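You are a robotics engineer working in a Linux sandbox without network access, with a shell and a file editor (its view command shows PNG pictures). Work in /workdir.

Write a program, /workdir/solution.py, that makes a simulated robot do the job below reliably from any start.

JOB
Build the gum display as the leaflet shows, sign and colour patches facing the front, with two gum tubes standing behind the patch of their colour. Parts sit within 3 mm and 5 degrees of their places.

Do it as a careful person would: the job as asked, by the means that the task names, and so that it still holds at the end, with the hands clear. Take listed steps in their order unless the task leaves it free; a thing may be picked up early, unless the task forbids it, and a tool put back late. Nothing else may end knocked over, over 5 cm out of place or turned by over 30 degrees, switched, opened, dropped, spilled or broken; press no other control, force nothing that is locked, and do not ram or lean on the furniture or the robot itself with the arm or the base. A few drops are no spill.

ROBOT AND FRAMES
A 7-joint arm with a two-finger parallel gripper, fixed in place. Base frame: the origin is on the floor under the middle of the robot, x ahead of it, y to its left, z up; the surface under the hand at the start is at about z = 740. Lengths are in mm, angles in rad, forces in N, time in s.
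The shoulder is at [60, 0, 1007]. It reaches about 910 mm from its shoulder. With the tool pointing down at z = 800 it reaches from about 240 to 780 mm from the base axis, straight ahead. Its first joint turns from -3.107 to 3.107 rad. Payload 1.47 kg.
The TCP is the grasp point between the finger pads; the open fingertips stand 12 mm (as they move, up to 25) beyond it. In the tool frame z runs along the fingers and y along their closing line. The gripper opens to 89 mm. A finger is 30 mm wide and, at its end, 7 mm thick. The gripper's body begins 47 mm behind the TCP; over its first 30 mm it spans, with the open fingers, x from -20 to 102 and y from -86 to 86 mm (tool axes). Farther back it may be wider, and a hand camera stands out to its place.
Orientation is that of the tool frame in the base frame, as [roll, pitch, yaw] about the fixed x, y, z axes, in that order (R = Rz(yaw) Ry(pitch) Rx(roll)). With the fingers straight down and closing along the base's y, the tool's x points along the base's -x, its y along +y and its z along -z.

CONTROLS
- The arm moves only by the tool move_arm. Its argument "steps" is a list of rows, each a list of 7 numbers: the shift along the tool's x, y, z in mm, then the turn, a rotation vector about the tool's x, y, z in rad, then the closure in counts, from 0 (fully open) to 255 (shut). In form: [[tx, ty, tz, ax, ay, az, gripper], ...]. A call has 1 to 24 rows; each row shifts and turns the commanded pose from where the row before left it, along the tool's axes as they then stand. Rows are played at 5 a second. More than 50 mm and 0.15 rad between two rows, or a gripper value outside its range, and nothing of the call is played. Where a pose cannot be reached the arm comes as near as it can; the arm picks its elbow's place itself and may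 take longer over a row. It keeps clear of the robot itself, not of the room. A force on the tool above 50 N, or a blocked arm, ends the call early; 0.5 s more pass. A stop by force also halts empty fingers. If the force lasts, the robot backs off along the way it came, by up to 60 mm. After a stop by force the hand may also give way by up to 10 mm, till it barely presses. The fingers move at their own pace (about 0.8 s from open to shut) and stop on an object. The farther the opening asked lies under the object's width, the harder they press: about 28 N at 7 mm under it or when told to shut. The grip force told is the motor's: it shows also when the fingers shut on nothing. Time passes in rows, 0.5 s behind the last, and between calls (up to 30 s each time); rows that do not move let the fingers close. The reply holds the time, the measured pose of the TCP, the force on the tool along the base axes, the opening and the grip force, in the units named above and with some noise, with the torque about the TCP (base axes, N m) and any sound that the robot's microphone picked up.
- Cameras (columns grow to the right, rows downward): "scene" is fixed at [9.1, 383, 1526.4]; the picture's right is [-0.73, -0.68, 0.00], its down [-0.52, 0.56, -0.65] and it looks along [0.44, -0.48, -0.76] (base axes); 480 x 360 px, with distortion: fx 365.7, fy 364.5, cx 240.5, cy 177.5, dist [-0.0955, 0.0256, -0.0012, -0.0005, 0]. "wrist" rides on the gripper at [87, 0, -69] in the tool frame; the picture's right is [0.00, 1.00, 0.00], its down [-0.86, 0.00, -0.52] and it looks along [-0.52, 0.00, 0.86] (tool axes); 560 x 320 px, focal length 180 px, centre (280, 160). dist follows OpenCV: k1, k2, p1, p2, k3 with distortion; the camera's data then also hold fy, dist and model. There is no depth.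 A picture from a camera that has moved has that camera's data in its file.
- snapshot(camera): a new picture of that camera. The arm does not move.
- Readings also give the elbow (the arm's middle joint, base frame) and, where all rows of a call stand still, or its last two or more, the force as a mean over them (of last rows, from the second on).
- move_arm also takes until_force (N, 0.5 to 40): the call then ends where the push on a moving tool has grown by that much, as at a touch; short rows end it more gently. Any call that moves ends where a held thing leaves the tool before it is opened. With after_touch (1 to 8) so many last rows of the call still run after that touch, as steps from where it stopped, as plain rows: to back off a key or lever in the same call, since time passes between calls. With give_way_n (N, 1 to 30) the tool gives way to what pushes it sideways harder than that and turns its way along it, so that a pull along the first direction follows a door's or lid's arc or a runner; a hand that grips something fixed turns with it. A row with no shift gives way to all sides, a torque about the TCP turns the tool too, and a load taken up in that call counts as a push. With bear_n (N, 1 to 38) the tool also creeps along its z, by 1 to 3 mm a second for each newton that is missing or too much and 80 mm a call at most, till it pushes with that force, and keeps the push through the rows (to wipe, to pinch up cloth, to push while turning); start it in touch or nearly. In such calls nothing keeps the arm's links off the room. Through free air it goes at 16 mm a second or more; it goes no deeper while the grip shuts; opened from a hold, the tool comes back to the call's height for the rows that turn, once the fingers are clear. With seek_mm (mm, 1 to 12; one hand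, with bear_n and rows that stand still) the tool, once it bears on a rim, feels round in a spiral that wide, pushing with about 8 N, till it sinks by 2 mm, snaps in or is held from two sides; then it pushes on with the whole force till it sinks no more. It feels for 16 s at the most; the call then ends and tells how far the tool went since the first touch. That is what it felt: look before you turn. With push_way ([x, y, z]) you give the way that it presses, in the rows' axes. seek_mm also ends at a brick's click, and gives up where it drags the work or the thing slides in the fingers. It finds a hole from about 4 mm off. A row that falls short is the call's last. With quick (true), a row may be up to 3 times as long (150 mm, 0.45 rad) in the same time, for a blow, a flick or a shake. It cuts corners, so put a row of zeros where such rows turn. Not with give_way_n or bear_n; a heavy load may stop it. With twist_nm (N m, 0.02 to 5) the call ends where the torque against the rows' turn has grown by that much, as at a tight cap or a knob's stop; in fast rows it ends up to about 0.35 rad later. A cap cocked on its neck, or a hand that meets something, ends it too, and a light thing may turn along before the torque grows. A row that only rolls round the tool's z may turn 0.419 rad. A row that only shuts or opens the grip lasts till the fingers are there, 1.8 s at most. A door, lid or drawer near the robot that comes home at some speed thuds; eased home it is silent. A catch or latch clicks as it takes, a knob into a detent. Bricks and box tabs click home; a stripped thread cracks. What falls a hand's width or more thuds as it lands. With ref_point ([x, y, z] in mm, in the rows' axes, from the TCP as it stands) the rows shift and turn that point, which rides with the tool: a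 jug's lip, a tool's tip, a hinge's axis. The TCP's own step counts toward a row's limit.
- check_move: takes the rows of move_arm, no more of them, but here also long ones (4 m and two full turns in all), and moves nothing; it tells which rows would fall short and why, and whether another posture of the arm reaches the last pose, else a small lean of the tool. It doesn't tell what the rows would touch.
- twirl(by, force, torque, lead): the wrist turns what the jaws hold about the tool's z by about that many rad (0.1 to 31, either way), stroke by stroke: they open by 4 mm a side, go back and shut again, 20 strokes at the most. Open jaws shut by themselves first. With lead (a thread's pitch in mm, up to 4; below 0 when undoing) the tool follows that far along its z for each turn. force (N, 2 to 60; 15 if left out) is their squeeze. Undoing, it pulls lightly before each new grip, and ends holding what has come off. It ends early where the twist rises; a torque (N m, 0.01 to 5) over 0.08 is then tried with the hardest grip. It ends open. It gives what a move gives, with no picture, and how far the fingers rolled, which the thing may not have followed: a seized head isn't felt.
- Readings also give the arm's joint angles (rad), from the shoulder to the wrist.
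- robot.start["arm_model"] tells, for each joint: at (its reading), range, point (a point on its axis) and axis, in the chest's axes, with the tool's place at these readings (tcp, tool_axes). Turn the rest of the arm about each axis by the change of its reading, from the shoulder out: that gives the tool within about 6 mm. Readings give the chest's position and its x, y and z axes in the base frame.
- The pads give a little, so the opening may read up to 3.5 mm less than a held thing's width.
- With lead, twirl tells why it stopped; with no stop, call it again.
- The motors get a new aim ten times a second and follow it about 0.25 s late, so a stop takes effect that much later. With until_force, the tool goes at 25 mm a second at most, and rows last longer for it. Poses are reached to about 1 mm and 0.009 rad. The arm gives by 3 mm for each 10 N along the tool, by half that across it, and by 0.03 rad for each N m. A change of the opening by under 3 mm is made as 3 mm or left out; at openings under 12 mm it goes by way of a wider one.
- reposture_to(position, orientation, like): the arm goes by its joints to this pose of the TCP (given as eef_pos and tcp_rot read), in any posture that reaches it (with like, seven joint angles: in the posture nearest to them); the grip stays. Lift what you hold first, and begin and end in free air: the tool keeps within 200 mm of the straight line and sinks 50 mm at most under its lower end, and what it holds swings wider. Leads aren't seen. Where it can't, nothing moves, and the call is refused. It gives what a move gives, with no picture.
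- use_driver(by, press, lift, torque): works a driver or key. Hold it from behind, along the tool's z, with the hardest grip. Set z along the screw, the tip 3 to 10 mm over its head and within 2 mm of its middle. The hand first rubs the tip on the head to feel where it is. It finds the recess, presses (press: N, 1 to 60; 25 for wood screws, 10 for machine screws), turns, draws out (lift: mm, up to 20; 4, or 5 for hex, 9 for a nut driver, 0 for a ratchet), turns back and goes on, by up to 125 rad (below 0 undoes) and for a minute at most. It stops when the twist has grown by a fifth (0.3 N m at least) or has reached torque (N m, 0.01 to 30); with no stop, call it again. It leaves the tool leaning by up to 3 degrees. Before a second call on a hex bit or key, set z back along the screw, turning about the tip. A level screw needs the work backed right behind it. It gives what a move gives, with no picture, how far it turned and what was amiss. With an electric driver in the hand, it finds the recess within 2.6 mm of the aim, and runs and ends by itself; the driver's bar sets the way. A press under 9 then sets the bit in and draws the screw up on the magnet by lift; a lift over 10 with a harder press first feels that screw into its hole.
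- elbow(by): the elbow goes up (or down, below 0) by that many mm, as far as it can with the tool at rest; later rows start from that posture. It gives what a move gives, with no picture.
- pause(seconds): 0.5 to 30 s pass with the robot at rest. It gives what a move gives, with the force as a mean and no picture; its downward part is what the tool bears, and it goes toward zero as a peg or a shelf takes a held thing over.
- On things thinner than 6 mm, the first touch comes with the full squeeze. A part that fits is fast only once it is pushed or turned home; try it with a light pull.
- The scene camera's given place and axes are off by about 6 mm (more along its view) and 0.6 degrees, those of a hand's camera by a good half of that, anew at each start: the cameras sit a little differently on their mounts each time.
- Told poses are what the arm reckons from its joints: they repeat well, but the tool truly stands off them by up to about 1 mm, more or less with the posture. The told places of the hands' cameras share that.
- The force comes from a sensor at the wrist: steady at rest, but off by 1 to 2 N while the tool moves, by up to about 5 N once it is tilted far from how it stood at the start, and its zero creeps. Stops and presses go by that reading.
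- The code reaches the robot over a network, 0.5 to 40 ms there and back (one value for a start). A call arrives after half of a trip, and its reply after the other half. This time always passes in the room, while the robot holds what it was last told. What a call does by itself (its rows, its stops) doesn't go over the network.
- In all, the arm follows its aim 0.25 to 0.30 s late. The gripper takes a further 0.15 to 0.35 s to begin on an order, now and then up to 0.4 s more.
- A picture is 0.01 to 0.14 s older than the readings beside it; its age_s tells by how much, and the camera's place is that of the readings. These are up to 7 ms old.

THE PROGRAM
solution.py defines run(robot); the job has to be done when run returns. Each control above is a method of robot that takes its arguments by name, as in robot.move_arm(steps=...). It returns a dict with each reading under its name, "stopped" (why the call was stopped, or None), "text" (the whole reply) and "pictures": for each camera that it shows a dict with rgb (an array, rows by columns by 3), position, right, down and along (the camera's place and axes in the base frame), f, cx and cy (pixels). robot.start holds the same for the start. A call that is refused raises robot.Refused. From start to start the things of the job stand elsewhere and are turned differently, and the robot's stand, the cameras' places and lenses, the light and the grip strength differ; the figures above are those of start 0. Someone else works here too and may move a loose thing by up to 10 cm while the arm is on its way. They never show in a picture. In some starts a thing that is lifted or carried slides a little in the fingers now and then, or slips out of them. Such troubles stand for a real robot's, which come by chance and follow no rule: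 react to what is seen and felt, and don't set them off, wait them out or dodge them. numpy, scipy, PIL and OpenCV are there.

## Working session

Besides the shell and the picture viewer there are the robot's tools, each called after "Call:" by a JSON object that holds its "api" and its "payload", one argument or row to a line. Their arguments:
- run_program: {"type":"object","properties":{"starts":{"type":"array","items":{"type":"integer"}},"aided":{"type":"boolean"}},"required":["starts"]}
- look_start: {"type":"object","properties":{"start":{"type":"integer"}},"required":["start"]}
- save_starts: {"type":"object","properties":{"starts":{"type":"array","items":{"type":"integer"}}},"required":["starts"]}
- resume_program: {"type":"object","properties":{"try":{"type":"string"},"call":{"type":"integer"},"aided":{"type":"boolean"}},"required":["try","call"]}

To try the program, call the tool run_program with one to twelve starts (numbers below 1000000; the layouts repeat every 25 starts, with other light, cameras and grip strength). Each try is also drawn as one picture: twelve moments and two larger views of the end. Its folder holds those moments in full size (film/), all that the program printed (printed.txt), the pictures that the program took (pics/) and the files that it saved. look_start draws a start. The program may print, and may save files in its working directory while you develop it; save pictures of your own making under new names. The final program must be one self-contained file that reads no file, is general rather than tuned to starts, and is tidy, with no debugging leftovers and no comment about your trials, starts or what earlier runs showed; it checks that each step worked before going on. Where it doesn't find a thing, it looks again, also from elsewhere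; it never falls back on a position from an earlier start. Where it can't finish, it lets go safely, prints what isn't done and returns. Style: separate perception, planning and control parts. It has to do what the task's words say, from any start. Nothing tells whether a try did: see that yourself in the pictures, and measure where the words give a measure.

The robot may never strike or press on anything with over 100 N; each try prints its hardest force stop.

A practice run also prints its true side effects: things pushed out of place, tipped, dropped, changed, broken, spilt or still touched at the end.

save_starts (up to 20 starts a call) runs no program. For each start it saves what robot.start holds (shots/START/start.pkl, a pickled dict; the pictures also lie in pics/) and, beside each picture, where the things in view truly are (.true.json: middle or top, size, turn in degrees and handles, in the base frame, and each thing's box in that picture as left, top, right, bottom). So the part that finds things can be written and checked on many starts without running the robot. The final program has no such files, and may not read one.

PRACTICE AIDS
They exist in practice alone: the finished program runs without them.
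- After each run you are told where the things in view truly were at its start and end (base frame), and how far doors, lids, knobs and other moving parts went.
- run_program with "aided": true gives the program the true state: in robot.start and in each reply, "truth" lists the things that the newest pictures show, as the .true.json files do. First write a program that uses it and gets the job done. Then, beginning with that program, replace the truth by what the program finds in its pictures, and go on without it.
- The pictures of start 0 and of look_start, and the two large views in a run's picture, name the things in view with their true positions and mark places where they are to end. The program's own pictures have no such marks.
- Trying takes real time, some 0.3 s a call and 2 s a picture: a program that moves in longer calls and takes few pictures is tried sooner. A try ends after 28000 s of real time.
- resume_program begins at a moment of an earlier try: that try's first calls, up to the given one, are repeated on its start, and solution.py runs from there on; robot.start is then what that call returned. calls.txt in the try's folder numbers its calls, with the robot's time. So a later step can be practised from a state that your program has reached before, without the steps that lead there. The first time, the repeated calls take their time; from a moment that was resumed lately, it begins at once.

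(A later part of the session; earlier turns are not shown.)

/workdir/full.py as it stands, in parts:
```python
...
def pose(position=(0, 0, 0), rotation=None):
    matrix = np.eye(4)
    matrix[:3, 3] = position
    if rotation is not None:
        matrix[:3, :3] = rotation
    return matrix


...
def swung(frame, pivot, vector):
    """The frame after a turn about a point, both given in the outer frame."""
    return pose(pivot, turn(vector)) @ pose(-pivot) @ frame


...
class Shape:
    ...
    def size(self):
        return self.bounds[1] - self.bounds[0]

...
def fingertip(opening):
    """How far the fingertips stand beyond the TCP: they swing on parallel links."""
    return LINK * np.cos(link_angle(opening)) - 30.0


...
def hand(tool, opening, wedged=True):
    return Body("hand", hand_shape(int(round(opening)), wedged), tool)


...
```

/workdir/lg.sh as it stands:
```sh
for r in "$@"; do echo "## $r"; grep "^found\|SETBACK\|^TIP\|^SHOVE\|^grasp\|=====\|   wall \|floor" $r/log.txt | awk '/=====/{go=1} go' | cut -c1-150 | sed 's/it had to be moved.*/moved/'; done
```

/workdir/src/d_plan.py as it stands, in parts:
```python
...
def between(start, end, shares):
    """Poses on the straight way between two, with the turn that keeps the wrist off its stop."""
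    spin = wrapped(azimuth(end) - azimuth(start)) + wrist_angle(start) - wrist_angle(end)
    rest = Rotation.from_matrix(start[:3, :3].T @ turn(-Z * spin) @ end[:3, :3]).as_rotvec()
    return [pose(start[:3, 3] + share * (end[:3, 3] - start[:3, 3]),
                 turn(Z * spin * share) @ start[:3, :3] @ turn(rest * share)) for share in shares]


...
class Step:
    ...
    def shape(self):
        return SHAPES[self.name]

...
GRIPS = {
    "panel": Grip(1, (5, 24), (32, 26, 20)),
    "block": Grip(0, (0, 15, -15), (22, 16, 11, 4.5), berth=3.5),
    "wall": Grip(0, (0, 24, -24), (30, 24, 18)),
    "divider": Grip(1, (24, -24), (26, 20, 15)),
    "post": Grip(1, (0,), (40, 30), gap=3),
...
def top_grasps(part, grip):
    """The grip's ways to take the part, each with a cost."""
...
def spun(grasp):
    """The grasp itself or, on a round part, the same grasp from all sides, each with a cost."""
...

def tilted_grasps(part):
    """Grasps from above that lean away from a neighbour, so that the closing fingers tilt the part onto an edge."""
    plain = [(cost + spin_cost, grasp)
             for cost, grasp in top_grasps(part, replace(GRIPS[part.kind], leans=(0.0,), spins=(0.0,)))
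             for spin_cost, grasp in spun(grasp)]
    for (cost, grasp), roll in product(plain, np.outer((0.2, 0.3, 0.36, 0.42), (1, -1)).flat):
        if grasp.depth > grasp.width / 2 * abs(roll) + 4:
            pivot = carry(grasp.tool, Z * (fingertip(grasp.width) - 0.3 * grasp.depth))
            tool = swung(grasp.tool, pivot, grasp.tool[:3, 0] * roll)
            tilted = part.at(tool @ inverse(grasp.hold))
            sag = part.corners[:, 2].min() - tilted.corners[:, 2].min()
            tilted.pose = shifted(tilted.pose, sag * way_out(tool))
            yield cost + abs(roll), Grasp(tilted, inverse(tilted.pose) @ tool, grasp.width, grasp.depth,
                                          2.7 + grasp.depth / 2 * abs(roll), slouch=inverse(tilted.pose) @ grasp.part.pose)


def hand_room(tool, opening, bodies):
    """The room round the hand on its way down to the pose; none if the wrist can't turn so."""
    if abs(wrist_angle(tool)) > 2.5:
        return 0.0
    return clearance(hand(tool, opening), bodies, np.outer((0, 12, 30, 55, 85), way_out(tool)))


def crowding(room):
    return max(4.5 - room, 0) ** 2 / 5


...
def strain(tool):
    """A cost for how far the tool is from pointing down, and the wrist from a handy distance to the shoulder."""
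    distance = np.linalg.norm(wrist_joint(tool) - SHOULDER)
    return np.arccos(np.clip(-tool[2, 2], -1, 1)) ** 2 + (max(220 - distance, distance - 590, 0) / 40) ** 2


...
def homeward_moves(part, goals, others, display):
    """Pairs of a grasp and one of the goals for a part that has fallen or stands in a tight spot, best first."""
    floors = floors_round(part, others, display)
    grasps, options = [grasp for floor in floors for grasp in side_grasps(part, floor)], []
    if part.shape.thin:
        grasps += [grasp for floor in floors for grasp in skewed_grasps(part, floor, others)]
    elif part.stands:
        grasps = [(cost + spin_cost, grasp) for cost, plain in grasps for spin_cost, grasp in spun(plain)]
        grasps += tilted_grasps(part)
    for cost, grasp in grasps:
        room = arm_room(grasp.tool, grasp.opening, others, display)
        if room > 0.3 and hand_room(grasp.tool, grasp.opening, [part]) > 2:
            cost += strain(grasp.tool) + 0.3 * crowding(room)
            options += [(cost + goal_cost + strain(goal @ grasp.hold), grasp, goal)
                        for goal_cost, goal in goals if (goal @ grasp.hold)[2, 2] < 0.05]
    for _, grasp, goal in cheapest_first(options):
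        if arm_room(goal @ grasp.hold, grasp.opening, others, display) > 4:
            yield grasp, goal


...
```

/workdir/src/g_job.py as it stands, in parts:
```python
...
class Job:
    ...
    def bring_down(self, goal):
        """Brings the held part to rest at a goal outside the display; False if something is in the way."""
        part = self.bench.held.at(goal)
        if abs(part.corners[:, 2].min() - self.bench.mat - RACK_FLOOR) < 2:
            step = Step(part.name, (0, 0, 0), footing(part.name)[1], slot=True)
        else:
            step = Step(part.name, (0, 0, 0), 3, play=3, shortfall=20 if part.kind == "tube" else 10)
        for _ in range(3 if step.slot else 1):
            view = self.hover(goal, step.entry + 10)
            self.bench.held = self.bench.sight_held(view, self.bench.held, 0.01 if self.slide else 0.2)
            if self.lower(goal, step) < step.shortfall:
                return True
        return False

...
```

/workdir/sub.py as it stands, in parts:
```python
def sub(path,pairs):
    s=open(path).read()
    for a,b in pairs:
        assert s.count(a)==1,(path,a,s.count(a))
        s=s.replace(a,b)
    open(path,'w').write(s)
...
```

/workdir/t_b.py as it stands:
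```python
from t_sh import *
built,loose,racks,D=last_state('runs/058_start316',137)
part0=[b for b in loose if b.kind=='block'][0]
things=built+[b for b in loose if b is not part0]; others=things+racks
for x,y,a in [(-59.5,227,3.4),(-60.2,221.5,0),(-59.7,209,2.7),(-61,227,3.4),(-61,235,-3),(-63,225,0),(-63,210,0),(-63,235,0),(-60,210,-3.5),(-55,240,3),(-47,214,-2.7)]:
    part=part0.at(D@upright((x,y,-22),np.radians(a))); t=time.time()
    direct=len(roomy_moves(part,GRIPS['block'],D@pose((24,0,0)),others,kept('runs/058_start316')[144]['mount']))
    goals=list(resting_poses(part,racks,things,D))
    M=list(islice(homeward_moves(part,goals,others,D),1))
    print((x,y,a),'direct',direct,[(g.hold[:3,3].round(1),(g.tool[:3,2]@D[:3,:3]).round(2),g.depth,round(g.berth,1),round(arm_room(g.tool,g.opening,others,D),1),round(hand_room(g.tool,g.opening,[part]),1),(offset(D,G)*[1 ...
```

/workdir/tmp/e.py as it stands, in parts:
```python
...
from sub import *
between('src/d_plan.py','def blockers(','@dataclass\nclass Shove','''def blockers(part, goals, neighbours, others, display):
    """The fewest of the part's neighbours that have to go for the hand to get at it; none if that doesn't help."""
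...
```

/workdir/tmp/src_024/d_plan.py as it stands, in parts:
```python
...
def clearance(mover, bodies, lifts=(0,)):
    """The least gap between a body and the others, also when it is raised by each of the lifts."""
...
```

```bash
cd /workdir && ./lg.sh runs/059_start316 | sed -n '/step block \[24/,/tall wall \[/p;/header sign \[76/,/teal gum tube \[24/p' | cut -c1-170;  grep -v "fallen\|guess" runs/059_start9/log.txt | sed -n '/medium wall \[0/,$p' | cut -c1-200 | head -120
```

```text
===== step block [24.  0.  0.] call 167
grasp 172 [-0.    0.   30.46] width 38.0 from [-0.35 -0.02 -0.94] to [-0. -0. -1.] [0. 0. 1.] 
SETBACK moved
found step block [-63.03 225.93 -21.92   0.     0.     3.19] [431.55  81.34 762.47]
grasp 227 [  0.   -42.5   66.49] width 3.0 from [ 0. -0. -1.] to [-0. -0. -1.] [0. 0. 1.] 
SETBACK room had to be made round it
found header sign [-166.48  -69.4   -21.97   -0.     -0.     -0.31] [ 327.58 -214.07  784.42]
grasp 271 [ 0.    0.   47.57] width 38.0 from [-0.  0. -1.] to [ 0.  0. -1.] [0. 0. 1.] [15.    8.32]
===== tall wall [48.  0.  0.] call 295
===== header sign [76.  0. 91.] call 504
grasp 517 [  0.   -42.5   66.49] width 3.0 from [ 0. -0. -1.] to [ 0.  0. -1.] [0. 0. 1.] 
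SETBACK moved
found header sign [-168.25  -69.78  -21.98   -0.     -0.     -0.79] [ 326.36 -213.7   784.41]
grasp 837 [  0.   -42.5   66.49] width 3.0 from [ 0. -0. -1.] to [-0.  0. -1.] [0. 0. 1.] 
SETBACK moved
found header sign [-161.91   -3.11  -18.38    7.87  -17.58   44.69] [ 324.64 -155.8   786.09]
grasp 879 [ 0.   34.28 66.68] width 3.0 from [ 0.03  0.41 -0.91] to [-0.18  0.18 -0.97] [0. 0. 1.] 
SETBACK moved
found header sign [-165.8     0.85  -19.56    7.64  -17.75   45.07] [ 320.5  -151.49  784.9 ]
grasp 922 [ 0.   34.28 66.68] width 3.0 from [ 0.03  0.41 -0.91] to [-0.18  0.18 -0.97] [0. 0. 1.] 
SETBACK moved
found header sign [-164.88   -0.08  -21.96    0.     -0.     44.78] [ 329.21 -144.49  784.42]
grasp 970 [ 0.    0.   62.49] width 3.0 from [ 0.  0. -1.] to [ 0.  0. -1.] [0. 0. 1.] [15. 15.]
===== teal gum tube [24.   71.25 28.  ] call 996
===== medium wall [0 0 0] call 198
grasp 200 [ 0.    0.   58.62] width 5.0 from [-0.  0. -1.] to [ 0.  0. -1.] [0. 0. 1.] [5.68 4.56]
   snap 202
   see medium wall [ 0.36  0.5   0.02 -0.17  0.36  0.56] 0.85 139 142 [0.73 0.99 0.97]
   at grasp [-0.3  -0.49 -0.02 -5.79  4.25  0.54]
   closed 5.2 25.7 [-0.2, 0.5, 0.5]
   snap 206
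   held [ 0.59  0.22  0.01 -0.41  0.01 -2.67] 0.73 113
   stopped: 208 stopped in row 5: the held thing left the tool [383.4 287.6 922.1] [0.1, 0.7, 0.2] 0.0
SETBACK it slipped out of the fingers
DROPPED at [383.4 287.6 922.1] from [352.06 292.26 751.66]
move error [-0.18  1.99  0.2   2.   -3.1  -2.1 ]
unwound [0.63, -0.356, 0.093, 2.072, 0.031, 1.422, 0.063] None
move error [ 0.9  -1.48  0.46  6.71  0.01 -7.38]
   snap 217
base [(0.47, 85), (0.52, 92), (0.68, 110)]
   snap 218
   display [ 0.67 -1.24  0.  ] 3.97 0.98 213
move error [-0.11 -0.82  1.27  3.22  1.99  3.74]
   snap 222
   snap 225
   snap 228
   snap 231
    best (0.92, 109)
found medium wall [-142.06  201.76   -9.07  -59.89    0.08 -169.58] [365.55 304.96 785.09]
unwound [0.733, -0.344, 0.061, 2.063, 0.021, 1.424, 0.082] None
grasp 236 [ 0.   44.   58.62] width 5.0 from [-0.13 -0.12 -0.98] to [-0.  0. -1.] [0. 0. 1.] 
   snap 238
   see medium wall [ -0.27   0.81   0.04   0.69   0.16 -10.1 ] 0.84 94 106 [0.87 0.81 0.88]
   at grasp [-0.09 -0.35 -0.52 -1.69  2.01  2.99]
   closed 20.3 27.0 [12.5, 11.6, 0.7]
   opened 75.05 75.1 [ 0.77  0.2  -0.09  2.22  0.    0.86 -1.68]
move error [ 0.9   0.69  0.73 -1.48  2.31 -1.75]
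SETBACK the fingers did not close on it
unwound [0.581, -0.365, 0.091, 2.079, 0.031, 1.424, 0.061] None
   snap 251
base [(0.71, 121), (0.57, 101), (0.56, 77)]
   snap 252
   display [-6.84  0.78  0.  ] 10.24 0.98 224
   snap 255
   snap 258
   snap 261
   snap 264
    best (0.84, 252)
    rise 11.61
    tilt 14.5 252 96 0.84 0.4
   snap 268
   snap 271
   snap 274
   snap 277
    best (0.96, 363)
found medium wall [-140.3   200.78   -6.99   -0.08   25.75    0.02] [357.12 294.54 791.08]
unwound [0.768, -0.34, 0.072, 2.058, 0.023, 1.422, 0.086] None
grasp 282 [  0.   -85.    66.49] width 3.0 from [ 0.24  0.24 -0.94] to [ 0. -0. -1.] [0. 0. 1.] 
   snap 284
   see header sign [ 0.81  4.38 -0.01 -0.58  0.25  1.73] 0.78 66 73 [0.67 0.86 0.89]
   see medium wall [ 0.32 -0.07 -0.02  0.17  0.09 -1.43] 0.83 128 144 [0.77 0.91 0.88]
   at grasp [-0.37  0.13 -0.23  3.64 -1.39  2.53]
   closed 31.7 26.5 [-5.3, -1.3, 9.0]
   opened 60.43 60.8 [0.51 0.02 0.09 2.63 0.29 0.19 1.1 ]
SETBACK the fingers did not close on it
unwound [0.552, -0.372, 0.031, 2.086, 0.012, 1.428, 0.065] None
move error [ 0.11 -1.46  0.03  0.43  2.   -4.81]
   snap 297
base [(0.72, 120), (0.47, 65), (0.73, 73)]
   snap 298
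   display [0.15 0.16 0.  ] 1.55 0.99 219
   snap 301
   snap 304
move error [ 0.16  1.12 -0.64  1.59 -2.    2.99]
   snap 308
   snap 311
    best (0.94, 223)
    rise -1.29
    tilt 4.2 223 196 0.94 0.76
found header sign [-101.47  201.96  -16.62    0.     -4.2    -0.07] [371.87 311.07 788.54]
unwound [0.801, -0.339, 0.054, 2.059, 0.019, 1.422, 0.089] None
grasp 316 [ 0.   85.   66.49] width 3.0 from [ 0.19  0.19 -0.96] to [-0.  0. -1.] [0. 0. 1.] 
move error [-1.02  0.76  0.59 -4.24 -2.24 -0.13]
   snap 319
   see header sign [-0.29  0.73 -0.   -0.11  0.03  1.94] 0.82 115 117 [0.67 0.97 0.97]
   see medium wall [ 0.53  0.68  0.02  0.11 -1.02  0.5 ] 0.54 119 190 [0.45 0.66 0.62]
   at grasp [ 0.22 -0.34  0.05 -4.86  0.81  2.56]
   closed 27.3 26.9 [-3.4, -4.9, 8.3]
   TEXT 323 time: 563.2 | eef_pos: [299.3, 357.7, 818.3] | tcp_rot: [-2.949, -0.002, -0.77] | force: [-0.3, 0.3, 0.8] | mean force: [0.06, 0.35, 1.23] | torque: [-0.06, -0.03, -0.02] | gripper_width: 
   opened 39.64 40.0 [ 0.46  0.05  0.52  2.55 -0.16  0.37  1.89]
move error [ 0.54  5.42 -0.14 80.99 -0.61  7.61]
SETBACK the fingers did not close on it
unwound [0.88, -0.319, 0.099, 2.04, 0.028, 1.422, 0.089] None
   snap 332
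base [(0.45, 77), (0.42, 66), (0.49, 81)]
   snap 333
   display [0.17 0.04 0.  ] -2.67 0.99 213
   snap 336
   snap 339
   snap 342
   snap 345
    best (0.94, 214)
    rise -1.53
    tilt 4.59 214 186 0.94 0.76
found header sign [-101.82  201.68  -16.35   -0.03   -4.59    0.09] [371.91 311.2  788.79]
unwound [0.798, -0.339, 0.052, 2.058, 0.021, 1.421, 0.087] None
grasp 350 [ 0.   85.   66.49] width 3.0 from [ 0.29  0.3  -0.91] to [-0.  0. -1.] [0. 0. 1.] 
   snap 352
   see header sign [-0.04  0.58 -0.   -0.08  0.02  1.43] 0.71 106 115 [0.5  0.91 0.91]
   see medium wall [ 0.27  1.13 -0.04 -0.42  2.12 12.55] 0.66 131 192 [0.86 0.63 0.68]
   at grasp [-0.16  0.47 -0.02  2.38  4.   -1.81]
   closed 32.8 27.1 [-2.6, -4.8, 23.5]
   opened 60.51 59.5 [-0.67 -0.07  1.65  2.72 -0.23  0.03  1.99]
SETBACK the fingers did not close on it
unwound [0.85, -0.318, 0.126, 2.037, 0.038, 1.422, 0.084] None
   snap 364
base [(0.72, 120), (0.54, 97), (0.68, 69)]
   snap 365
   display [-0.11  0.29  0.  ] 2.49 0.98 219
   snap 368
   snap 371
   snap 374
   snap 377
    best (0.95, 214)
```

View /workdir/runs/059_start9/film.png

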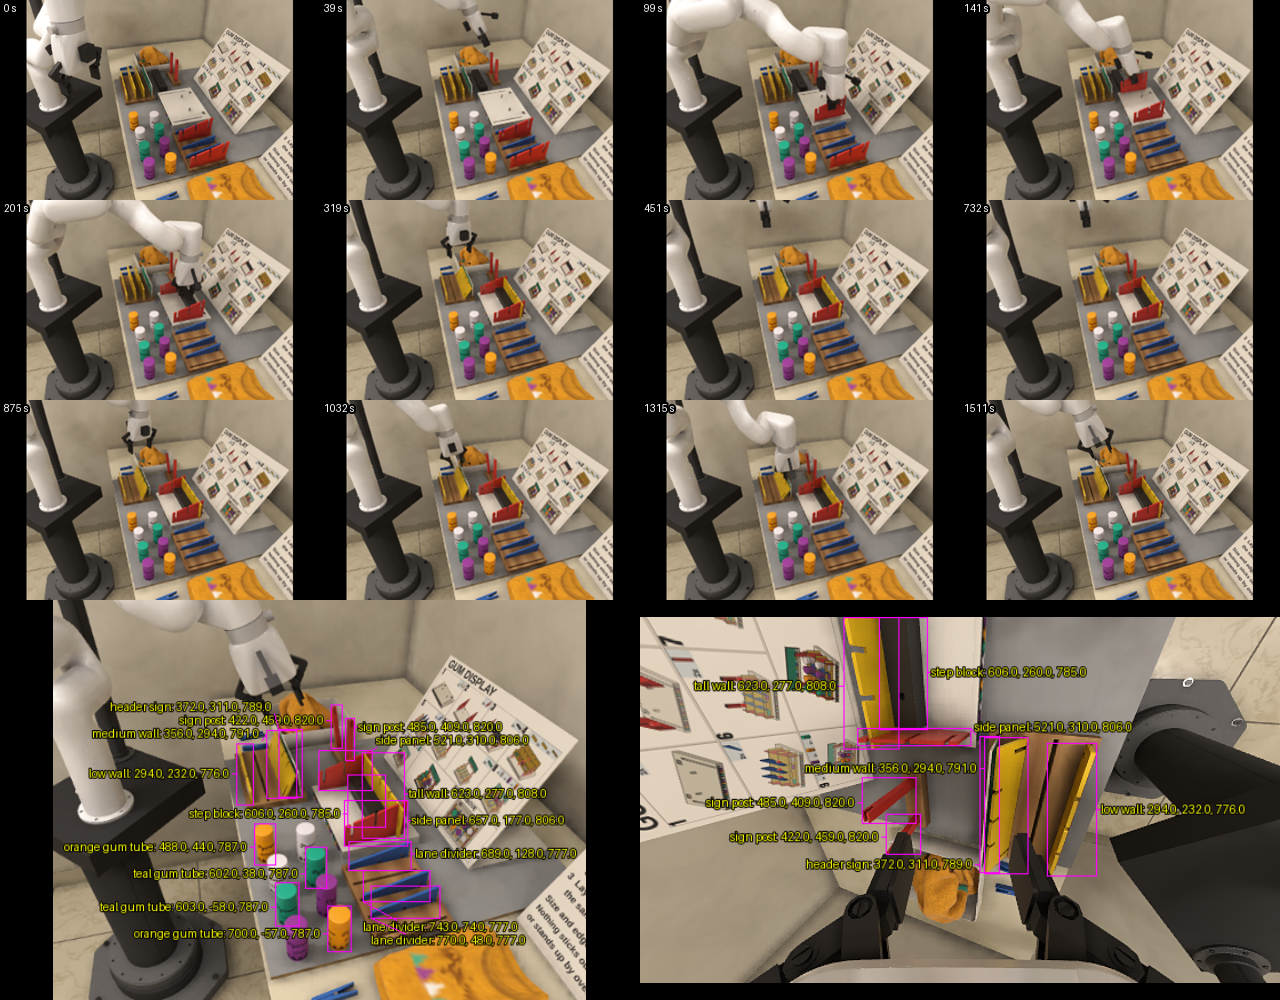

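```bash
cd /workdir && grep -v "fallen\|guess" runs/059_start316/log.txt | sed -n '/step block \[24/,/tall wall \[/p' | cut -c1-200 | head -50; grep -v "fallen\|guess" runs/059_start316/log.txt | sed -n '/header sign \[76/,/teal gum tube \[24/p' | cut -c1-200 | head -70; grep -v "fallen\|guess" runs/059_start104/log.txt | sed -n '/step block \[24/,/tall wall \[/p' | cut -c1-200 | head -24
```

```text
===== step block [24.  0.  0.] call 167
unwound [-0.105, -0.4, -0.01, 2.108, -0.003, 1.431, -0.01] None
grasp 172 [-0.    0.   30.46] width 38.0 from [-0.35 -0.02 -0.94] to [-0. -0. -1.] [0. 0. 1.] 
   snap 174
   see step block [-0.11  0.48  0.03 -0.23 -0.71 -1.35] 0.87 142 159 [0.86 0.88 0.89]
   at grasp [-0.57  0.72 -0.09 -1.99 -1.86 -1.69]
   closed 42.8 28.1 [-0.3, 0.2, 2.4]
   snap 178
   held [ 0.45 -0.37 -0.01  0.2  -0.06  4.55] 0.31 58
   snap 184
   held [ 0.06 -0.72 -0.01  0.25  0.03 -6.78] 0.42 88
   stopped: 185 stopped in row 3: touch [ 468.1 -145.7  813.1] [-0.3, 0.4, -0.4] 42.8
   stopped: 186 stopped in row 3: touch [ 468.5 -145.8  813.1] [-0.6, 0.4, 0.0] 42.8
   gap 12.16 [-0.6, 0.4, 0.0] [  0.02  -1.05 -12.16   1.18   1.39   6.44]
   snap 187
   snap 192
   held [ 0.08 -0.78 -0.01  0.37  0.03 -1.41] 0.39 68
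   stopped: 198 stopped in row 5: touch [440.8  82.2 787. ] [-0.1, 0.0, 0.4] 41.2
   gap 2.67 [-0.1, 0.0, 0.4] [-0.26 -0.11 -2.89 -0.79  2.05  2.16]
   opened 49.16 49.6 [-0.06  0.3   0.25  2.2  -0.03  1.    1.73]
move error [ 0.69 -1.05 -0.72  0.53 -2.41 -0.98]
SETBACK it had to be moved before it could be taken the right way
move error [-0.36 -0.24  0.23  3.06 -0.49  9.18]
unwound [0.169, -0.4, 0.03, 2.11, 0.014, 1.428, 0.014] None
   snap 209
base [(0.7, 112), (0.61, 103), (0.53, 90)]
   snap 210
   display [0.02 0.89 0.  ] -4.51 0.99 110
   snap 213
   snap 216
   snap 219
   snap 222
    best (0.92, 385)
    rise -0.67
    tilt 0.22 385 384 0.92 0.93
found step block [-63.03 225.93 -21.92   0.     0.     3.19] [431.55  81.34 762.47]
unwound [0.3, -0.393, 0.01, 2.103, 0.003, 1.431, 0.042] None
grasp 227 [  0.   -42.5   66.49] width 3.0 from [ 0. -0. -1.] to [-0. -0. -1.] [0. 0. 1.] 
move error [ 1.38 -0.87 -0.18  5.66  0.29  1.  ]
   snap 230
   see header sign [0.22 0.77 0.   0.18 0.13 2.59] 0.83 123 123 [0.67 0.99 0.99]
   see step block [ 0.   -0.09 -0.    0.12 -0.21  4.11] 0.96 65 65 [0.93 0.98 0.99]
   at grasp [ 0.35 -0.98  0.38  6.7  -3.42  1.6 ]
   closed 2.8 24.8 [-0.2, 0.3, -0.7]
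   snap 234
   held [ 0.27  0.01  0.01 -0.04  0.02 -1.28] 0.82 77
   snap 240
   slide 0.25 0.33 0.02
   held [-0.01  0.2  -0.    0.1  -0.01  1.69] 0.71 76
   stopped: 246 stopped in row 5: touch [ 327.5 -171.3  814.7] [-0.1, 0.4, -0.2] 2.8
===== header sign [76.  0. 91.] call 504
   snap 507
sign green [0.] [0.]
   snap 511
sign green [0.75] [0.98]
move error [-0.04  1.44  0.5   1.35  3.52  0.35]
unwound [-0.585, -0.368, -0.012, 2.084, -0.007, 1.429, -0.073] None
grasp 517 [  0.   -42.5   66.49] width 3.0 from [ 0. -0. -1.] to [ 0.  0. -1.] [0. 0. 1.] 
   snap 519
   see header sign [ 0.   -0.04  0.    0.09  0.04 -0.36] 0.83 120 120 [0.67 0.99 0.99]
   see teal gum tube [0. 0. 0. 0. 0. 0.] 0.0 0 0 [0.67 0.99 0.99]
   see orange gum tube [ 0.51 -0.02 -0.    0.03  0.11 -0.  ] 0.9 28 28 [0.83 0.95 0.97]
   see purple gum tube [-0.01  0.13  0.    0.    0.   -0.  ] 0.65 7 8 [0.5 0.8 0.8]
   see white gum tube [ 0.49  0.26  0.   -0.07  0.06 -0.  ] 0.65 12 17 [0.67 0.62 0.68]
   see teal gum tube [0. 0. 0. 0. 0. 0.] 0.0 0 0 [0.67 0.62 0.68]
   see white gum tube [0. 0. 0. 0. 0. 0.] 0.0 0 0 [0.67 0.62 0.68]
   at grasp [-0.82  0.86  0.52  0.68 -2.04 -0.56]
   closed 2.8 24.9 [0.3, 0.9, -1.4]
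   snap 523
   held [ 0.16  0.05  0.01 -0.09  0.03  0.55] 0.77 66
   snap 529
   slide 0.0 0.14 0.0
   held [-0.03 -0.09 -0.    2.3  -0.02 -3.94] 0.57 91
   stopped: 533 stopped in row 16: touch [393.9  13.7 829.8] [0.3, 0.7, -1.5] 2.8
   dipped [  0.86   0.02 -11.41   1.38  15.06  -0.65] [0.3, 0.7, -1.5] [-0.06, 0.05, 0.0]
   snug 16.16 0.7 [-0.7, 0.2, -0.9]
   snug 17.76 0.0 [0.0, 0.9, -1.2]
   snug 18.56 0.8 [-0.4, 0.1, -1.3]
   snug 19.36 0.5 [-0.9, 0.4, -1.2]
   snug 19.96 0.71 [-1.3, 0.2, -1.2]
   snug 21.56 0.1 [-0.1, 0.8, -1.2]
   snug 22.26 0.4 [-0.6, 0.5, -1.1]
   snug 23.16 0.2 [-1.0, 0.7, -1.0]
   line up 0.67
   stopped: 551 stopped in row 16: touch [394.   14.  830.4] [-0.1, 1.4, -1.3] 2.8
   dipped [  0.56  -0.08 -12.01   1.39  18.05  -2.65] [-0.1, 1.4, -1.3] [-0.12, 0.01, 0.01]
   snug 16.95 -0.1 [-0.1, 1.1, -1.9]
   snug 17.96 -0.1 [0.0, 1.1, -1.7]
   snug 19.36 -0.1 [0.4, 1.1, -2.0]
   snug 19.36 -0.0 [0.3, 1.0, -1.8]
   snug 20.45 -0.3 [0.4, 1.3, -1.9]
   snug 21.46 -0.2 [0.1, 1.2, -2.2]
   snug 22.85 0.1 [0.2, 0.9, -1.8]
   snug 23.76 0.1 [0.2, 0.9, -1.5]
   stopped: 564 stopped in row 16: touch [394.3  12.8 829.8] [-0.1, 0.9, -1.8] 2.8
   dipped [  1.76  -0.38 -11.41  -0.62  14.06  -0.63] [-0.1, 0.9, -1.8] [-0.14, 0.05, 0.02]
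   snug 15.56 0.9 [-1.0, 0.4, -1.3]
   snug 17.36 0.7 [-1.5, 0.6, -1.2]
   snug 17.86 0.81 [-2.0, 0.5, -1.1]
   snug 18.96 0.31 [-1.8, 1.0, -1.7]
   snug 19.66 1.11 [-2.0, 0.2, -1.4]
   snug 21.16 1.11 [-1.8, 0.2, -1.6]
   snug 21.96 1.1 [-1.6, 0.2, -1.6]
   snug 22.76 0.91 [-1.8, 0.4, -1.4]
   stopped: 578 stopped in row 15: touch [393.6  13.8 830.6] [0.2, 1.3, -0.5] 3.2
   dipped [  0.76   0.32 -12.21   1.46  22.03  -9.67] [0.2, 1.3, -0.5] [0.0, -0.11, -0.22]
   snug 15.55 0.3 [0.9, 0.7, -1.9]
   snug 17.35 0.4 [1.6, 0.6, -1.8]
   snug 18.25 0.4 [1.6, 0.6, -2.1]
   snug 19.65 0.4 [1.2, 0.6, -1.8]
   snug 19.65 0.4 [1.4, 0.6, -1.9]
   snug 21.15 0.4 [1.4, 0.6, -2.2]
   snug 22.45 0.3 [1.6, 0.7, -2.2]
   snug 23.65 0.3 [1.5, 0.7, -2.4]
   stopped: 594 stopped in row 16: touch [394.7  13.4 829.9] [-3.0, 1.0, -0.8] 3.2
   dipped [  1.16  -0.78 -11.51  -0.66  14.07   6.37] [-3.0, 1.0, -0.8] [-0.1, 0.18, 0.35]
   snug 16.26 2.4 [-3.3, -0.4, -0.6]
   stopped: 599 stopped in row 4: touch [394.6  14.5 831. ] [-2.2, 1.7, -2.0] 3.2
   entered [  0.06  -0.68 -12.61  -1.7   21.07   8.37] [-2.2, 1.7, -2.0] [-0.19, 0.19, 0.34]
   stopped: 601 stopped in row 4: touch [395.2  14.8 830.2] [-4.5, 0.7, 0.2] 3.2
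===== step block [24.  0.  0.] call 136
unwound [0.801, -0.335, 0.08, 2.054, 0.023, 1.421, 0.086] None
grasp 141 [-0.   -0.   32.63] width 38.0 from [-0.15 -0.13 -0.98] to [ 0. -0. -1.] [0. 0. 1.] 
move error [ 0.65 -0.05  1.14  4.5   2.5  -0.54]
   snap 144
   see step block [-0.32  0.4  -0.01 -0.02 -0.61 -0.63] 0.91 133 144 [0.94 0.9  0.92]
   at grasp [ 0.25 -0.18  0.33  8.48 -1.59 -0.92]
   closed 40.5 27.8 [0.0, 0.5, -0.1]
   snap 148
   held [ 0.33 -0.28 -0.    0.02 -0.   -1.27] 0.62 109
   snap 154
   slide -0.25 0.76 0.05
   held [-0.27 -0.26 -0.    0.13 -0.1  -0.98] 0.6 108
   line up 0.61
   stopped: 162 stopped in row 3: touch [470.7 335.5 810.5] [0.2, 0.3, -0.3] 40.5
   gap 7.24 [0.2, 0.3, -0.3] [ 0.25 -0.54 -7.24  0.25 -0.76 -2.14]
   opened 46.6 46.4 [ 0.45  0.42  0.25  1.98 -0.15  0.76 -0.  ]
SETBACK it had to be moved before it could be taken the right way
move error [ 1.61 -0.34  0.11 -0.25 -4.42 -2.13]
unwound [0.632, -0.358, 0.066, 2.075, 0.021, 1.424, 0.075] None
   snap 172
base [(0.48, 78), (0.5, 81), (0.43, 70)]
   snap 173
   display [-0.49  0.61  0.  ] -1.96 0.97 97
```

```bash
cd /workdir && export OMP_NUM_THREADS=1 OPENBLAS_NUM_THREADS=1 && python - <<'E'
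from sub import *
between('src/d_plan.py','def tilted_grasps(part):','def hand_room(tool','''def rolled_grasps(part):
    """Grasps from above that lean away from a neighbour, so that one finger meets only the part's top edge."""
    style = replace(GRIPS[part.kind], leans=(0.0,), spins=(0.0,))
    for (cost, grasp), roll in product(top_grasps(part, style), np.outer((0.2, 0.3, 0.36, 0.42), (1, -1)).flat):
        if grasp.depth > grasp.width / 2 * abs(roll) + 4:
            hold = grasp.hold @ swung(pose(), Z * (fingertip(grasp.width) - 0.3 * grasp.depth), X * roll)
            slant = grasp.depth * abs(roll)
            yield cost + abs(roll), replace(grasp, hold=hold, width=grasp.width + slant / 2, berth=2.7 + slant / 4)


''')
sub('src/d_plan.py',[
('''        grasps = [(cost + spin_cost, grasp) for cost, plain in grasps for spin_cost, grasp in spun(plain)]
        grasps += tilted_grasps(part)
''','''        grasps += rolled_grasps(part)
        grasps = [(cost + spin_cost, grasp) for cost, plain in grasps for spin_cost, grasp in spun(plain)]
'''),
('''        if room > 0.3 and hand_room(grasp.tool, grasp.opening, [part]) > 2:
''','''        if room > 0.3 and hand_room(grasp.tool, grasp.opening, [part]) > 2 and closes_freely(grasp, others):
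'''),
('''def crowding(room):''','''def closes_freely(grasp, bodies):
    """Whether none of the bodies comes between the fingers as they close."""
    return all(clearance(hand(grasp.tool, opening), bodies) > -1 for opening in np.arange(grasp.width, grasp.opening, 8))


def crowding(room):'''),
])
E
./build.sh; python t_b.py; python t_sh.py wall runs/059_start9:231 runs/059_start9:277
```

```text
(-59.5, 227, 3.4) direct 0 [(array([ 7.3, -0. , 39.7]), array([-0.35, -0.02, -0.94]), 11, np.float64(3.7), np.float64(4.1), np.float64(2.5), array([-25.,   0.,   0.,   0.,   0.,  90.]))] 4.1s
(-60.2, 221.5, 0) direct 0 [(array([ 5.7, -0. , 35.2]), array([-0.3 ,  0.  , -0.96]), 16, np.float64(3.9), np.float64(0.7), np.float64(2.5), array([-25.,   0.,   0.,   0.,   0., 134.]))] 3.6s
(-59.7, 209, 2.7) direct 0 [(array([ 6.1, -0. , 40.1]), array([-0.3 , -0.01, -0.96]), 11, np.float64(3.5), np.float64(1.9), np.float64(2.7), array([-25.,   0.,   0.,   0.,   0.,  90.]))] 4.2s
(-61, 227, 3.4) direct 0 [(array([ 7.3, -0. , 39.7]), array([-0.35, -0.02, -0.94]), 11, np.float64(3.7), np.float64(3.8), np.float64(2.5), array([-25.,   0.,   0.,   0.,   0.,  90.]))] 3.6s
(-61, 235, -3) direct 0 [(array([ 0. , 85.8, 44.9]), array([-0.03, -0.5 , -0.87]), 30, 5.0, np.float64(0.8), np.float64(5.0), array([-30., 230., -22.,   0.,   0.,   0.]))] 3.5s
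(-63, 225, 0) direct 0 [(array([ 7.3, -0. , 39.7]), array([-0.35,  0.  , -0.94]), 11, np.float64(3.7), np.float64(2.8), np.float64(2.5), array([-25.,   0.,   0.,   0.,   0.,  90.]))] 3.6s
(-63, 210, 0) direct 0 [] 4.4s
(-63, 235, 0) direct 0 [(array([ 7.3, -0. , 39.7]), array([-0.35,  0.  , -0.94]), 11, np.float64(3.7), np.float64(2.8), np.float64(2.5), array([-25.,   0.,   0.,   0.,   0.,  90.]))] 3.7s
(-60, 210, -3.5) direct 0 [(array([ 5.7, 15. , 35.2]), array([-0.29,  0.02, -0.96]), 16, np.float64(3.9), np.float64(0.9), np.float64(2.5), array([-25.,   0.,   0.,   0.,   0., 134.]))] 4.2s
(-55, 240, 3) direct 0 [(array([ 0. , 85.8, 44.9]), array([ 0.03, -0.5 , -0.87]), 30, 5.0, np.float64(0.5), np.float64(5.0), array([-30., 230., -22.,   0.,   0.,   0.]))] 3.5s
(-47, 214, -2.7) direct 0 [(array([ 3.8, -0. , 35.7]), array([-0.2 ,  0.01, -0.98]), 16, np.float64(3.5), np.float64(3.1), np.float64(2.7), array([-25.,   0.,   0.,   0.,   0.,  90.]))] 4.0s
## runs/059_start9:231 [-215.73  202.16  -17.49    0.03   -0.01    0.24] graspable True goals 10 4s
   tips []
## runs/059_start9:231 [-142.06  201.76   -9.07  -59.58    0.08 -168.69] graspable False goals 20 5s
   tips []
   shove [  0.12 -50.     0.  ] tool [-144.32  327.76   21.51] -180 True
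   shove [  0.2 -80.    0. ] tool [-144.32  327.76   21.51] -180 True
   shove [   0.27 -110.      0.  ] tool [-144.32  327.76   21.51] -180 True
   shove [   0.35 -140.      0.  ] tool [-144.32  327.76   21.51] -180 True
## runs/059_start9:277 [-206.81  203.51  -17.49    0.03   -0.01   -0.35] graspable True goals 12 4s
   tips []
## runs/059_start9:277 [-140.3   200.78   -6.99   -0.08   25.62    0.02] graspable False goals 24 3s
   tips []
   shove [  0.03 -50.     0.  ] tool [-134.53  330.86   20.79] -90 True
   shove [  0.05 -80.     0.  ] tool [-134.53  330.86   20.79] -90 True
   shove [   0.07 -110.      0.  ] tool [-134.53  330.86   20.79] -90 True
   shove [   0.09 -140.      0.  ] tool [-134.53  330.86   20.79] -90 True
```

```bash
cd /workdir && export OMP_NUM_THREADS=1 OPENBLAS_NUM_THREADS=1 && python - <<'E'
from sub import *
between('src/d_plan.py','def rolled_grasps(part):','def hand_room(tool','''def rolled_grasps(part):
    """Grasps from above that lean away from a neighbour, so that one finger meets only the part's top edge."""
    grip = GRIPS[part.kind]
    for roll, bite in product(np.outer((0.2, 0.3, 0.36, 0.42), (1, -1)).flat, (14, 9, 7, 5)):
        depth = part.shape.size[grip.axis] / 2 * abs(roll) + bite
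        for cost, grasp in top_grasps(part, replace(grip, depths=(depth,), leans=(0.0,), spins=(0.0,))):
            hold = grasp.hold @ swung(pose(), Z * (fingertip(grasp.width) - 0.3 * depth), X * roll)
            slant = depth * abs(roll)
            yield cost / 3 + 10 / bite, replace(grasp, hold=hold, width=grasp.width + slant / 2, berth=2.7 + slant / 4)


''')
sub('src/d_plan.py',[('''            cost += strain(grasp.tool) + 0.3 * crowding(room)
''','''            cost += strain(grasp.tool) + crowding(room) * (1 if part.stands else 0.3)
''')])
E
./build.sh; python t_b.py; echo "TESTS = []
RESUME = [('059_start9', 216, 2), ('059_start316', 162, 2)]" > tests.py; grep -n "snap" runs/059_start316/log.txt | awk '{print $3}' | tr '\n' ' ' | cut -c1-200; ./build.sh
```

```text
(-59.5, 227, 3.4) direct 0 [(array([ 7., -0., 37.]), array([-0.35, -0.02, -0.94]), np.float64(13.84), np.float64(3.9), np.float64(3.9), np.float64(2.8), array([-25.,   0.,   0.,   0.,   0.,  90.]))] 4.7s
(-60.2, 221.5, 0) direct 0 [(array([ 6. , -0. , 38.5]), array([-0.3 ,  0.  , -0.96]), np.float64(12.7), np.float64(3.7), np.float64(1.7), np.float64(2.7), array([-25.,   0.,   0.,   0.,   0.,  90.]))] 4.3s
(-59.7, 209, 2.7) direct 0 [(array([ 7., 15., 37.]), array([-0.35, -0.02, -0.94]), np.float64(13.84), np.float64(3.9), np.float64(3.6), np.float64(2.8), array([-25.,   0.,   0.,   0.,   0.,  90.]))] 4.8s
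(-61, 227, 3.4) direct 0 [(array([ 7., -0., 37.]), array([-0.35, -0.02, -0.94]), np.float64(13.84), np.float64(3.9), np.float64(2.9), np.float64(2.8), array([-25.,   0.,   0.,   0.,   0.,  90.]))] 4.2s
(-61, 235, -3) direct 0 [(array([ 7., -0., 37.]), array([-0.35,  0.02, -0.94]), np.float64(13.84), np.float64(3.9), np.float64(3.1), np.float64(2.8), array([-25.,   0.,   0.,   0.,   0.,  90.]))] 4.2s
(-63, 225, 0) direct 0 [(array([ 7., -0., 37.]), array([-0.35,  0.  , -0.94]), np.float64(13.84), np.float64(3.9), np.float64(2.0), np.float64(2.8), array([-25.,   0.,   0.,   0.,   0.,  90.]))] 4.3s
(-63, 210, 0) direct 0 [(array([ 7., 15., 37.]), array([-0.35,  0.  , -0.94]), np.float64(13.84), np.float64(3.9), np.float64(2.0), np.float64(2.8), array([-25.,   0.,   0.,   0.,   0.,  90.]))] 4.8s
(-63, 235, 0) direct 0 [(array([ 7., -0., 37.]), array([-0.35,  0.  , -0.94]), np.float64(13.84), np.float64(3.9), np.float64(1.9), np.float64(2.8), array([-25.,   0.,   0.,   0.,   0.,  90.]))] 4.1s
(-60, 210, -3.5) direct 0 [(array([ 6. , 15. , 38.5]), array([-0.29,  0.02, -0.96]), np.float64(12.7), np.float64(3.7), np.float64(2.0), np.float64(2.4), array([-25.,   0.,   0.,   0.,   0.,  90.]))] 4.6s
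(-55, 240, 3) direct 0 [(array([  5.8, -15. ,  36.5]), array([-0.3 , -0.02, -0.96]), np.float64(14.7), np.float64(3.8), np.float64(5.5), np.float64(2.8), array([-25.,   0.,   0.,   0.,   0.,  90.]))] 4.0s
(-47, 214, -2.7) direct 0 [(array([ 3.7, -0. , 33.9]), array([-0.2 ,  0.01, -0.98]), np.float64(17.8), np.float64(3.6), np.float64(3.1), np.float64(2.4), array([-25.,   0.,   0.,   0.,   0.,  90.]))] 4.3s
7 10 13 16 19 22 25 28 31 34 37 40 43 46 49 52 55 58 61 65 69 74 97 101 105 110 113 140 162 174 178 184 187 192 209 210 213 216 219 222 230 234 240 255 256 260 263 266 269 274 278 283 295 299 303 308 
```

```bash
cd /workdir && sed -i 's/shortfall=20 if part.kind == "tube" else 10)/shortfall=20)/' src/g_job.py && echo "TESTS = []
RESUME = [('059_start9', 216, 2), ('059_start316', 173, 1)]" > tests.py; ./build.sh
```

```text
(no output)
```

Call:
{"api": "resume_program", "payload": {
  "try": "059_start9",
  "call": 216,
  "aided": true
}}

```text
start 9: the program ran to its end; ended at 1549 s after 600 calls; force stops 0; side effects: none; picture: runs/060_start9/film.png
truly, at the start (base frame, mm): side panel middle [719.0, 104.0, 802.0], turned -45.0 degrees; side panel middle [800.0, 23.0, 802.0], turned -45.0 degrees; step block middle [409.0, 386.0, 763.0], turned -45.0 degrees; low wall middle [299.0, 238.0, 776.0], turned -45.0 degrees; medium wall middle [353.0, 292.0, 785.0], turned -45.0 degrees; tall wall middle [326.0, 265.0, 790.0], turned -45.0 degrees; lane divider middle [692.0, 131.0, 777.0], turned -45.0 degrees; lane divider middle [746.0, 77.0, 777.0], turned -45.0 degrees; lane divider middle [773.0, 50.0, 777.0], turned -45.0 degrees; sign post middle [435.0, 470.0, 820.0], turned -45.0 degrees; sign post middle [491.0, 414.0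, 820.0], turned -45.0 degrees; header sign middle [380.0, 319.0, 789.0], turned -45.0 degrees; teal gum tube middle [605.0, 43.0, 787.0], turned -10.0 degrees; teal gum tube middle [605.0, -54.0, 787.0], turned -61.0 degrees; orange gum tube middle [701.0, -54.0, 787.0], turned 24.0 degrees; orange gum tube middle [491.0, 50.0, 787.0], turned -37.0 degrees
truly, at the end (base frame, mm): side panel middle [661.0, 180.0, 806.0], turned -45.0 degrees; side panel middle [527.0, 315.0, 806.0], turned -45.0 degrees; step block middle [611.0, 264.0, 785.0], turned -45.0 degrees; low wall middle [299.0, 238.0, 776.0], turned -45.0 degrees; medium wall middle [517.0, 168.0, 760.0], turned -45.0 degrees; tall wall middle [628.0, 281.0, 808.0], turned -45.0 degrees; lane divider middle [692.0, 131.0, 777.0], turned -45.0 degrees; lane divider middle [746.0, 77.0, 777.0], turned -45.0 degrees; lane divider middle [773.0, 50.0, 777.0], turned -45.0 degrees; sign post middle [435.0, 470.0, 820.0], turned -45.0 degrees; sign post middle [457.0, 110.0, 816.0], turned -1.0 degrees; header sign middle [575.0, 32.0, 785.0], turned -45.0 degrees; teal gum tube middle [355.0, 294.0, 803.0], turned 2.0 degrees; teal gum tube middle [605.0, -54.0, 787.0], turned -61.0 degrees; orange gum tube middle [701.0, -54.0, 787.0], turned 24.0 degrees; orange gum tube middle [800.0, 24.0, 803.0], turned -27.0 degrees
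medium wall: room had to be made round it
medium wall: things have been moved
medium wall: room had to be made round it
medium wall: room had to be made round it
medium wall: room had to be made round it
medium wall: room had to be made round it
medium wall: room had to be made round it
medium wall: room had to be made round it
medium wall: room had to be made round it
medium wall: room had to be made round it
medium wall: room had to be made round it
medium wall: room had to be made round it
medium wall: room had to be made round it
medium wall: room had to be made round it
Stopped: the medium wall could not be put in place.
Not in place: medium wall, low wall, lane divider, lane divider, lane divider, sign post, sign post, header sign, teal gum tube, orange gum tube, purple gum tube, white gum tube, teal gum tube, orange gum tube, purple gum tube, white gum tube.
```

Call:
{"api": "resume_program", "payload": {
  "try": "059_start316",
  "call": 173,
  "aided": true
}}

```text
start 316: the program ran to its end; ended at 341 s after 68 calls; force stops 0; side effects: none; picture: runs/061_start316/film.png
truly, at the start (base frame, mm): side panel middle [482.0, -335.0, 802.0], turned -90.0 degrees; side panel middle [482.0, -449.0, 802.0], turned -90.0 degrees; step block middle [435.0, 82.0, 763.0], turned 93.0 degrees; low wall middle [280.0, 57.0, 776.0], turned -90.0 degrees; medium wall middle [356.0, 57.0, 785.0], turned -90.0 degrees; tall wall middle [318.0, 57.0, 790.0], turned -90.0 degrees; lane divider middle [482.0, -297.0, 777.0], turned -90.0 degrees; lane divider middle [482.0, -373.0, 777.0], turned -90.0 degrees; lane divider middle [482.0, -411.0, 777.0], turned -90.0 degrees; sign post middle [540.0, 125.0, 820.0], turned -90.0 degrees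; sign post middle [540.0, 45.0, 820.0], turned -90.0 degrees; header sign middle [394.0, 57.0, 789.0], turned -90.0 degrees; teal gum tube middle [358.0, -298.0, 787.0], turned -55.0 degrees; teal gum tube middle [290.0, -366.0, 787.0], turned -106.0 degrees; orange gum tube middle [358.0, -434.0, 787.0], turned -21.0 degrees; orange gum tube middle [298.0, -216.0, 787.0], turned 124.0 degrees
truly, at the end (base frame, mm): side panel middle [494.0, -240.0, 806.0], turned -90.0 degrees; side panel middle [494.0, -50.0, 806.0], turned -90.0 degrees; step block middle [518.0, -145.0, 785.0], turned 90.0 degrees; low wall middle [280.0, 57.0, 776.0], turned -90.0 degrees; medium wall middle [356.0, 57.0, 785.0], turned -90.0 degrees; tall wall middle [318.0, 57.0, 790.0], turned -90.0 degrees; lane divider middle [482.0, -297.0, 777.0], turned -90.0 degrees; lane divider middle [482.0, -373.0, 777.0], turned -90.0 degrees; lane divider middle [482.0, -411.0, 777.0], turned -90.0 degrees; sign post middle [540.0, 125.0, 820.0], turned -90.0 degrees; sign post middle [540.0, 45.0, 820.0], turned -90.0 degrees; header sign middle [394.0, 57.0, 789.0], turned -90.0 degrees; teal gum tube middle [358.0, -298.0, 787.0], turned -55.0 degrees; teal gum tube middle [290.0, -366.0, 787.0], turned -106.0 degrees; orange gum tube middle [358.0, -434.0, 787.0], turned -21.0 degrees; orange gum tube middle [298.0, -216.0, 787.0], turned 124.0 degrees
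step block: it had to be moved before it could be taken the right way
Not in place: tall wall, medium wall, low wall, lane divider, lane divider, lane divider, sign post, sign post, header sign, teal gum tube, orange gum tube, purple gum tube, white gum tube, teal gum tube, orange gum tube, purple gum tube, white gum tube.
```

```bash
cd /workdir; ./lg.sh runs/060_start9 | cut -c1-170; grep -v "fallen\|guess" runs/060_start9/log.txt | sed -n 1,60p | cut -c1-180
```

```text
## runs/060_start9
===== medium wall [0 0 0] call 236
grasp 241 [ 0.  99.5 90.1] width 3.0 from [ 0.18 -0.18 -0.97] to [ 0.18 -0.18 -0.97] [0. 0. 1.] 
SETBACK room had to be made round it
found header sign [-164.41 -138.95  -21.98   -0.     -0.     -0.12] [574.87  33.11 783.28]
grasp 289 [ 0.   -0.   58.62] width 5.0 from [-0.45 -0.45 -0.77] to [-0.  0. -1.] [0. 0. 1.] 
found medium wall [-142.11  200.7    -3.47 -127.24   -0.1  -127.24] [374.49 312.73 765.78]
SETBACK things have been moved
grasp 312 [  0.     0.   129.92] width 12.0 from [-0.  0. -1.] to [ 0. -0. -1.] [0. 0. 1.] 
SETBACK room had to be made round it
found sign post [-194.56   -1.11  -21.95   -0.     -0.     44.73] [456.79 110.14 814.8 ]
SHOVE [  -0.09 -140.      0.  ] 363
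   floor 17.05 [-0.5, -0.4, 1.8]
SETBACK room had to be made round it
found medium wall [-142.26  200.33   -3.43 -127.22   -0.14 -127.22] [374.54 312.64 765.82]
SHOVE [   0.31 -140.      0.  ] 408
   floor 12.86 [-0.2, -0.1, 0.8]
SETBACK room had to be made round it
found medium wall [-142.32  200.98   -3.46 -127.27   -0.04 -127.27] [374.33 312.78 765.79]
SHOVE [   0.08 -140.      0.  ] 453
   floor 13.79 [0.6, 0.0, 0.9]
SETBACK room had to be made round it
found medium wall [-142.51  200.72   -3.45   -0.1    90.01    0.1 ] [374.47 312.7  765.81]
SHOVE [   0.3 -140.     0. ] 497
   floor 25.03 [-0.6, 0.1, 1.8]
SETBACK room had to be made round it
found medium wall [-142.51  200.81   -3.44 -127.25   -0.08 -127.25] [374.57 312.72 765.81]
SHOVE [   0.17 -140.      0.  ] 544
   floor 19.38 [0.5, -0.9, 1.4]
SETBACK room had to be made round it
found medium wall [-142.11  201.01   -3.44 -127.25   -0.09 -127.25] [374.45 312.66 765.81]
SHOVE [   0.2 -140.     0. ] 588
   floor 24.72 [-0.4, -0.4, 3.6]
SETBACK room had to be made round it
found medium wall [-142.53  201.04   -3.46   -0.04   90.01    0.04] [374.52 312.81 765.8 ]
SHOVE [   0.12 -140.      0.  ] 633
   floor 0.29 [0.3, -0.7, 2.2]
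SETBACK room had to be made round it
found medium wall [-141.78   66.     -4.93    5.9    90.33    5.44] [469.7  217.32 764.07]
grasp 666 [ 0.    0.   70.36] width 34.6 from [ 0.  0. -1.] to [-0. -0. -1.] [0. 0. 1.] 
SETBACK room had to be made round it
found white gum tube [-28.75 270.78 -21.97   0.    -0.   -39.77] [382.32 419.41 785.29]
SHOVE [ -0.52 -80.     0.  ] 707
   floor -0.84 [0.9, -1.4, 1.7]
SETBACK room had to be made round it
found medium wall [-142.86   -2.02   -9.34    4.23   91.16    3.42] [517.12 168.25 759.23]
grasp 740 [-14.48   0.    63.08] width 34.6 from [ 0.41  0.28 -0.87] to [ 0.35  0.35 -0.87] [0. 0. 1.] 
SETBACK room had to be made round it
found orange gum tube [ -11.42 -304.68   -6.07    0.      0.    -44.77] [800.35  23.79 801.18]
grasp 796 [ 8.72  0.   70.56] width 34.59 from [-0.22 -0.14 -0.97] to [-0.18 -0.18 -0.97] [0. 0. 1.] 
SETBACK room had to be made round it
unwound [0.464, -0.389, -0.003, 2.103, -0.003, 1.421, 0.065] None
move error [ 0.66  0.02 -1.27 -0.81  4.   -1.86]
   snap 223
base [(0.48, 82), (0.41, 80), (0.66, 107)]
   snap 224
   display [ 0.81 -1.27  0.  ] 4.55 0.98 209
   snap 227
   snap 230
   snap 233
   snap 236
    best (0.89, 110)
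found medium wall [-141.86  201.99   -7.73    0.16   39.57   -0.11] [365.89 305.34 786.19]
===== medium wall [0 0 0] call 236
unwound [0.747, -0.342, 0.051, 2.058, 0.017, 1.429, 0.087] None
grasp 241 [ 0.  99.5 90.1] width 3.0 from [ 0.18 -0.18 -0.97] to [ 0.18 -0.18 -0.97] [0. 0. 1.] 
   snap 243
   see header sign [ 0.   -0.36  0.    0.05 -0.01  1.82] 0.73 103 106 [0.5  0.96 0.96]
   see medium wall [-0.47  0.13  0.04 -0.76 -0.38  1.75] 0.82 65 71 [0.73 0.96 0.9 ]
   at grasp [ 0.25 -1.03  0.26  2.25 -0.71  3.74]
   closed 3.1 24.4 [0.4, 1.2, 3.8]
   snap 247
   held [ 0.29  0.55  0.   -0.63  0.   -4.54] 0.83 113
   snap 252
   slide 0.25 0.54 0.0
   held [ 0.   -0.07  0.    1.66 -0.    2.6 ] 0.66 162
   line up 0.7
   stopped: 260 stopped in row 6: touch [505.7 102.9 837.2] [0.0, 0.6, 0.7] 3.1
   gap -1.57 [0.0, 0.6, 0.7] [-0.37  0.02  1.52  1.64  1.94  3.32]
   opened 13.0 12.7 [ 0.26  0.1   0.03  2.37 -0.43  0.58  1.43]
SETBACK room had to be made round it
unwound [0.225, -0.396, 0.007, 2.105, 0.002, 1.433, 0.028] None
   snap 269
base [(0.64, 104), (0.4, 66), (0.39, 66)]
   snap 270
   display [-0.31  0.19  0.  ] -1.28 0.96 204
   snap 274
   snap 277
move error [-0.21 -1.09 -0.75 -3.58 -3.01 -8.16]
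   snap 281
   snap 284
    best (0.91, 196)
    rise -0.59
    tilt 0.14 196 195 0.91 0.85
found header sign [-164.41 -138.95  -21.98   -0.     -0.     -0.12] [574.87  33.11 783.28]
unwound [0.103, -0.4, 0.016, 2.108, 0.003, 1.433, 0.012] None
grasp 289 [ 0.   -0.   58.62] width 5.0 from [-0.45 -0.45 -0.77] to [-0.  0. -1.] [0. 0. 1.] 
move error [ 0.12  0.25  1.44 -1.97  3.34  4.02]
   snap 292
   see medium wall [-1.09  1.51  0.   -0.07 -0.14  2.9 ] 0.32 49 125 [0.25 0.41 0.39]
gone medium wall [351.04 289.23 761.52]
   snap 295
   snap 298
   snap 301
   snap 304
    best (0.99, 423)
    rise -0.24
    tilt 1.1 423 416 0.99 0.75
found medium wall [-142.11  200.7    -3.47 -127.24   -0.1  -127.24] [374.49 312.73 765.78]
SETBACK things have been moved
unwound [0.737, -0.342, 0.101, 2.059, 0.037, 1.422, 0.075] None
```

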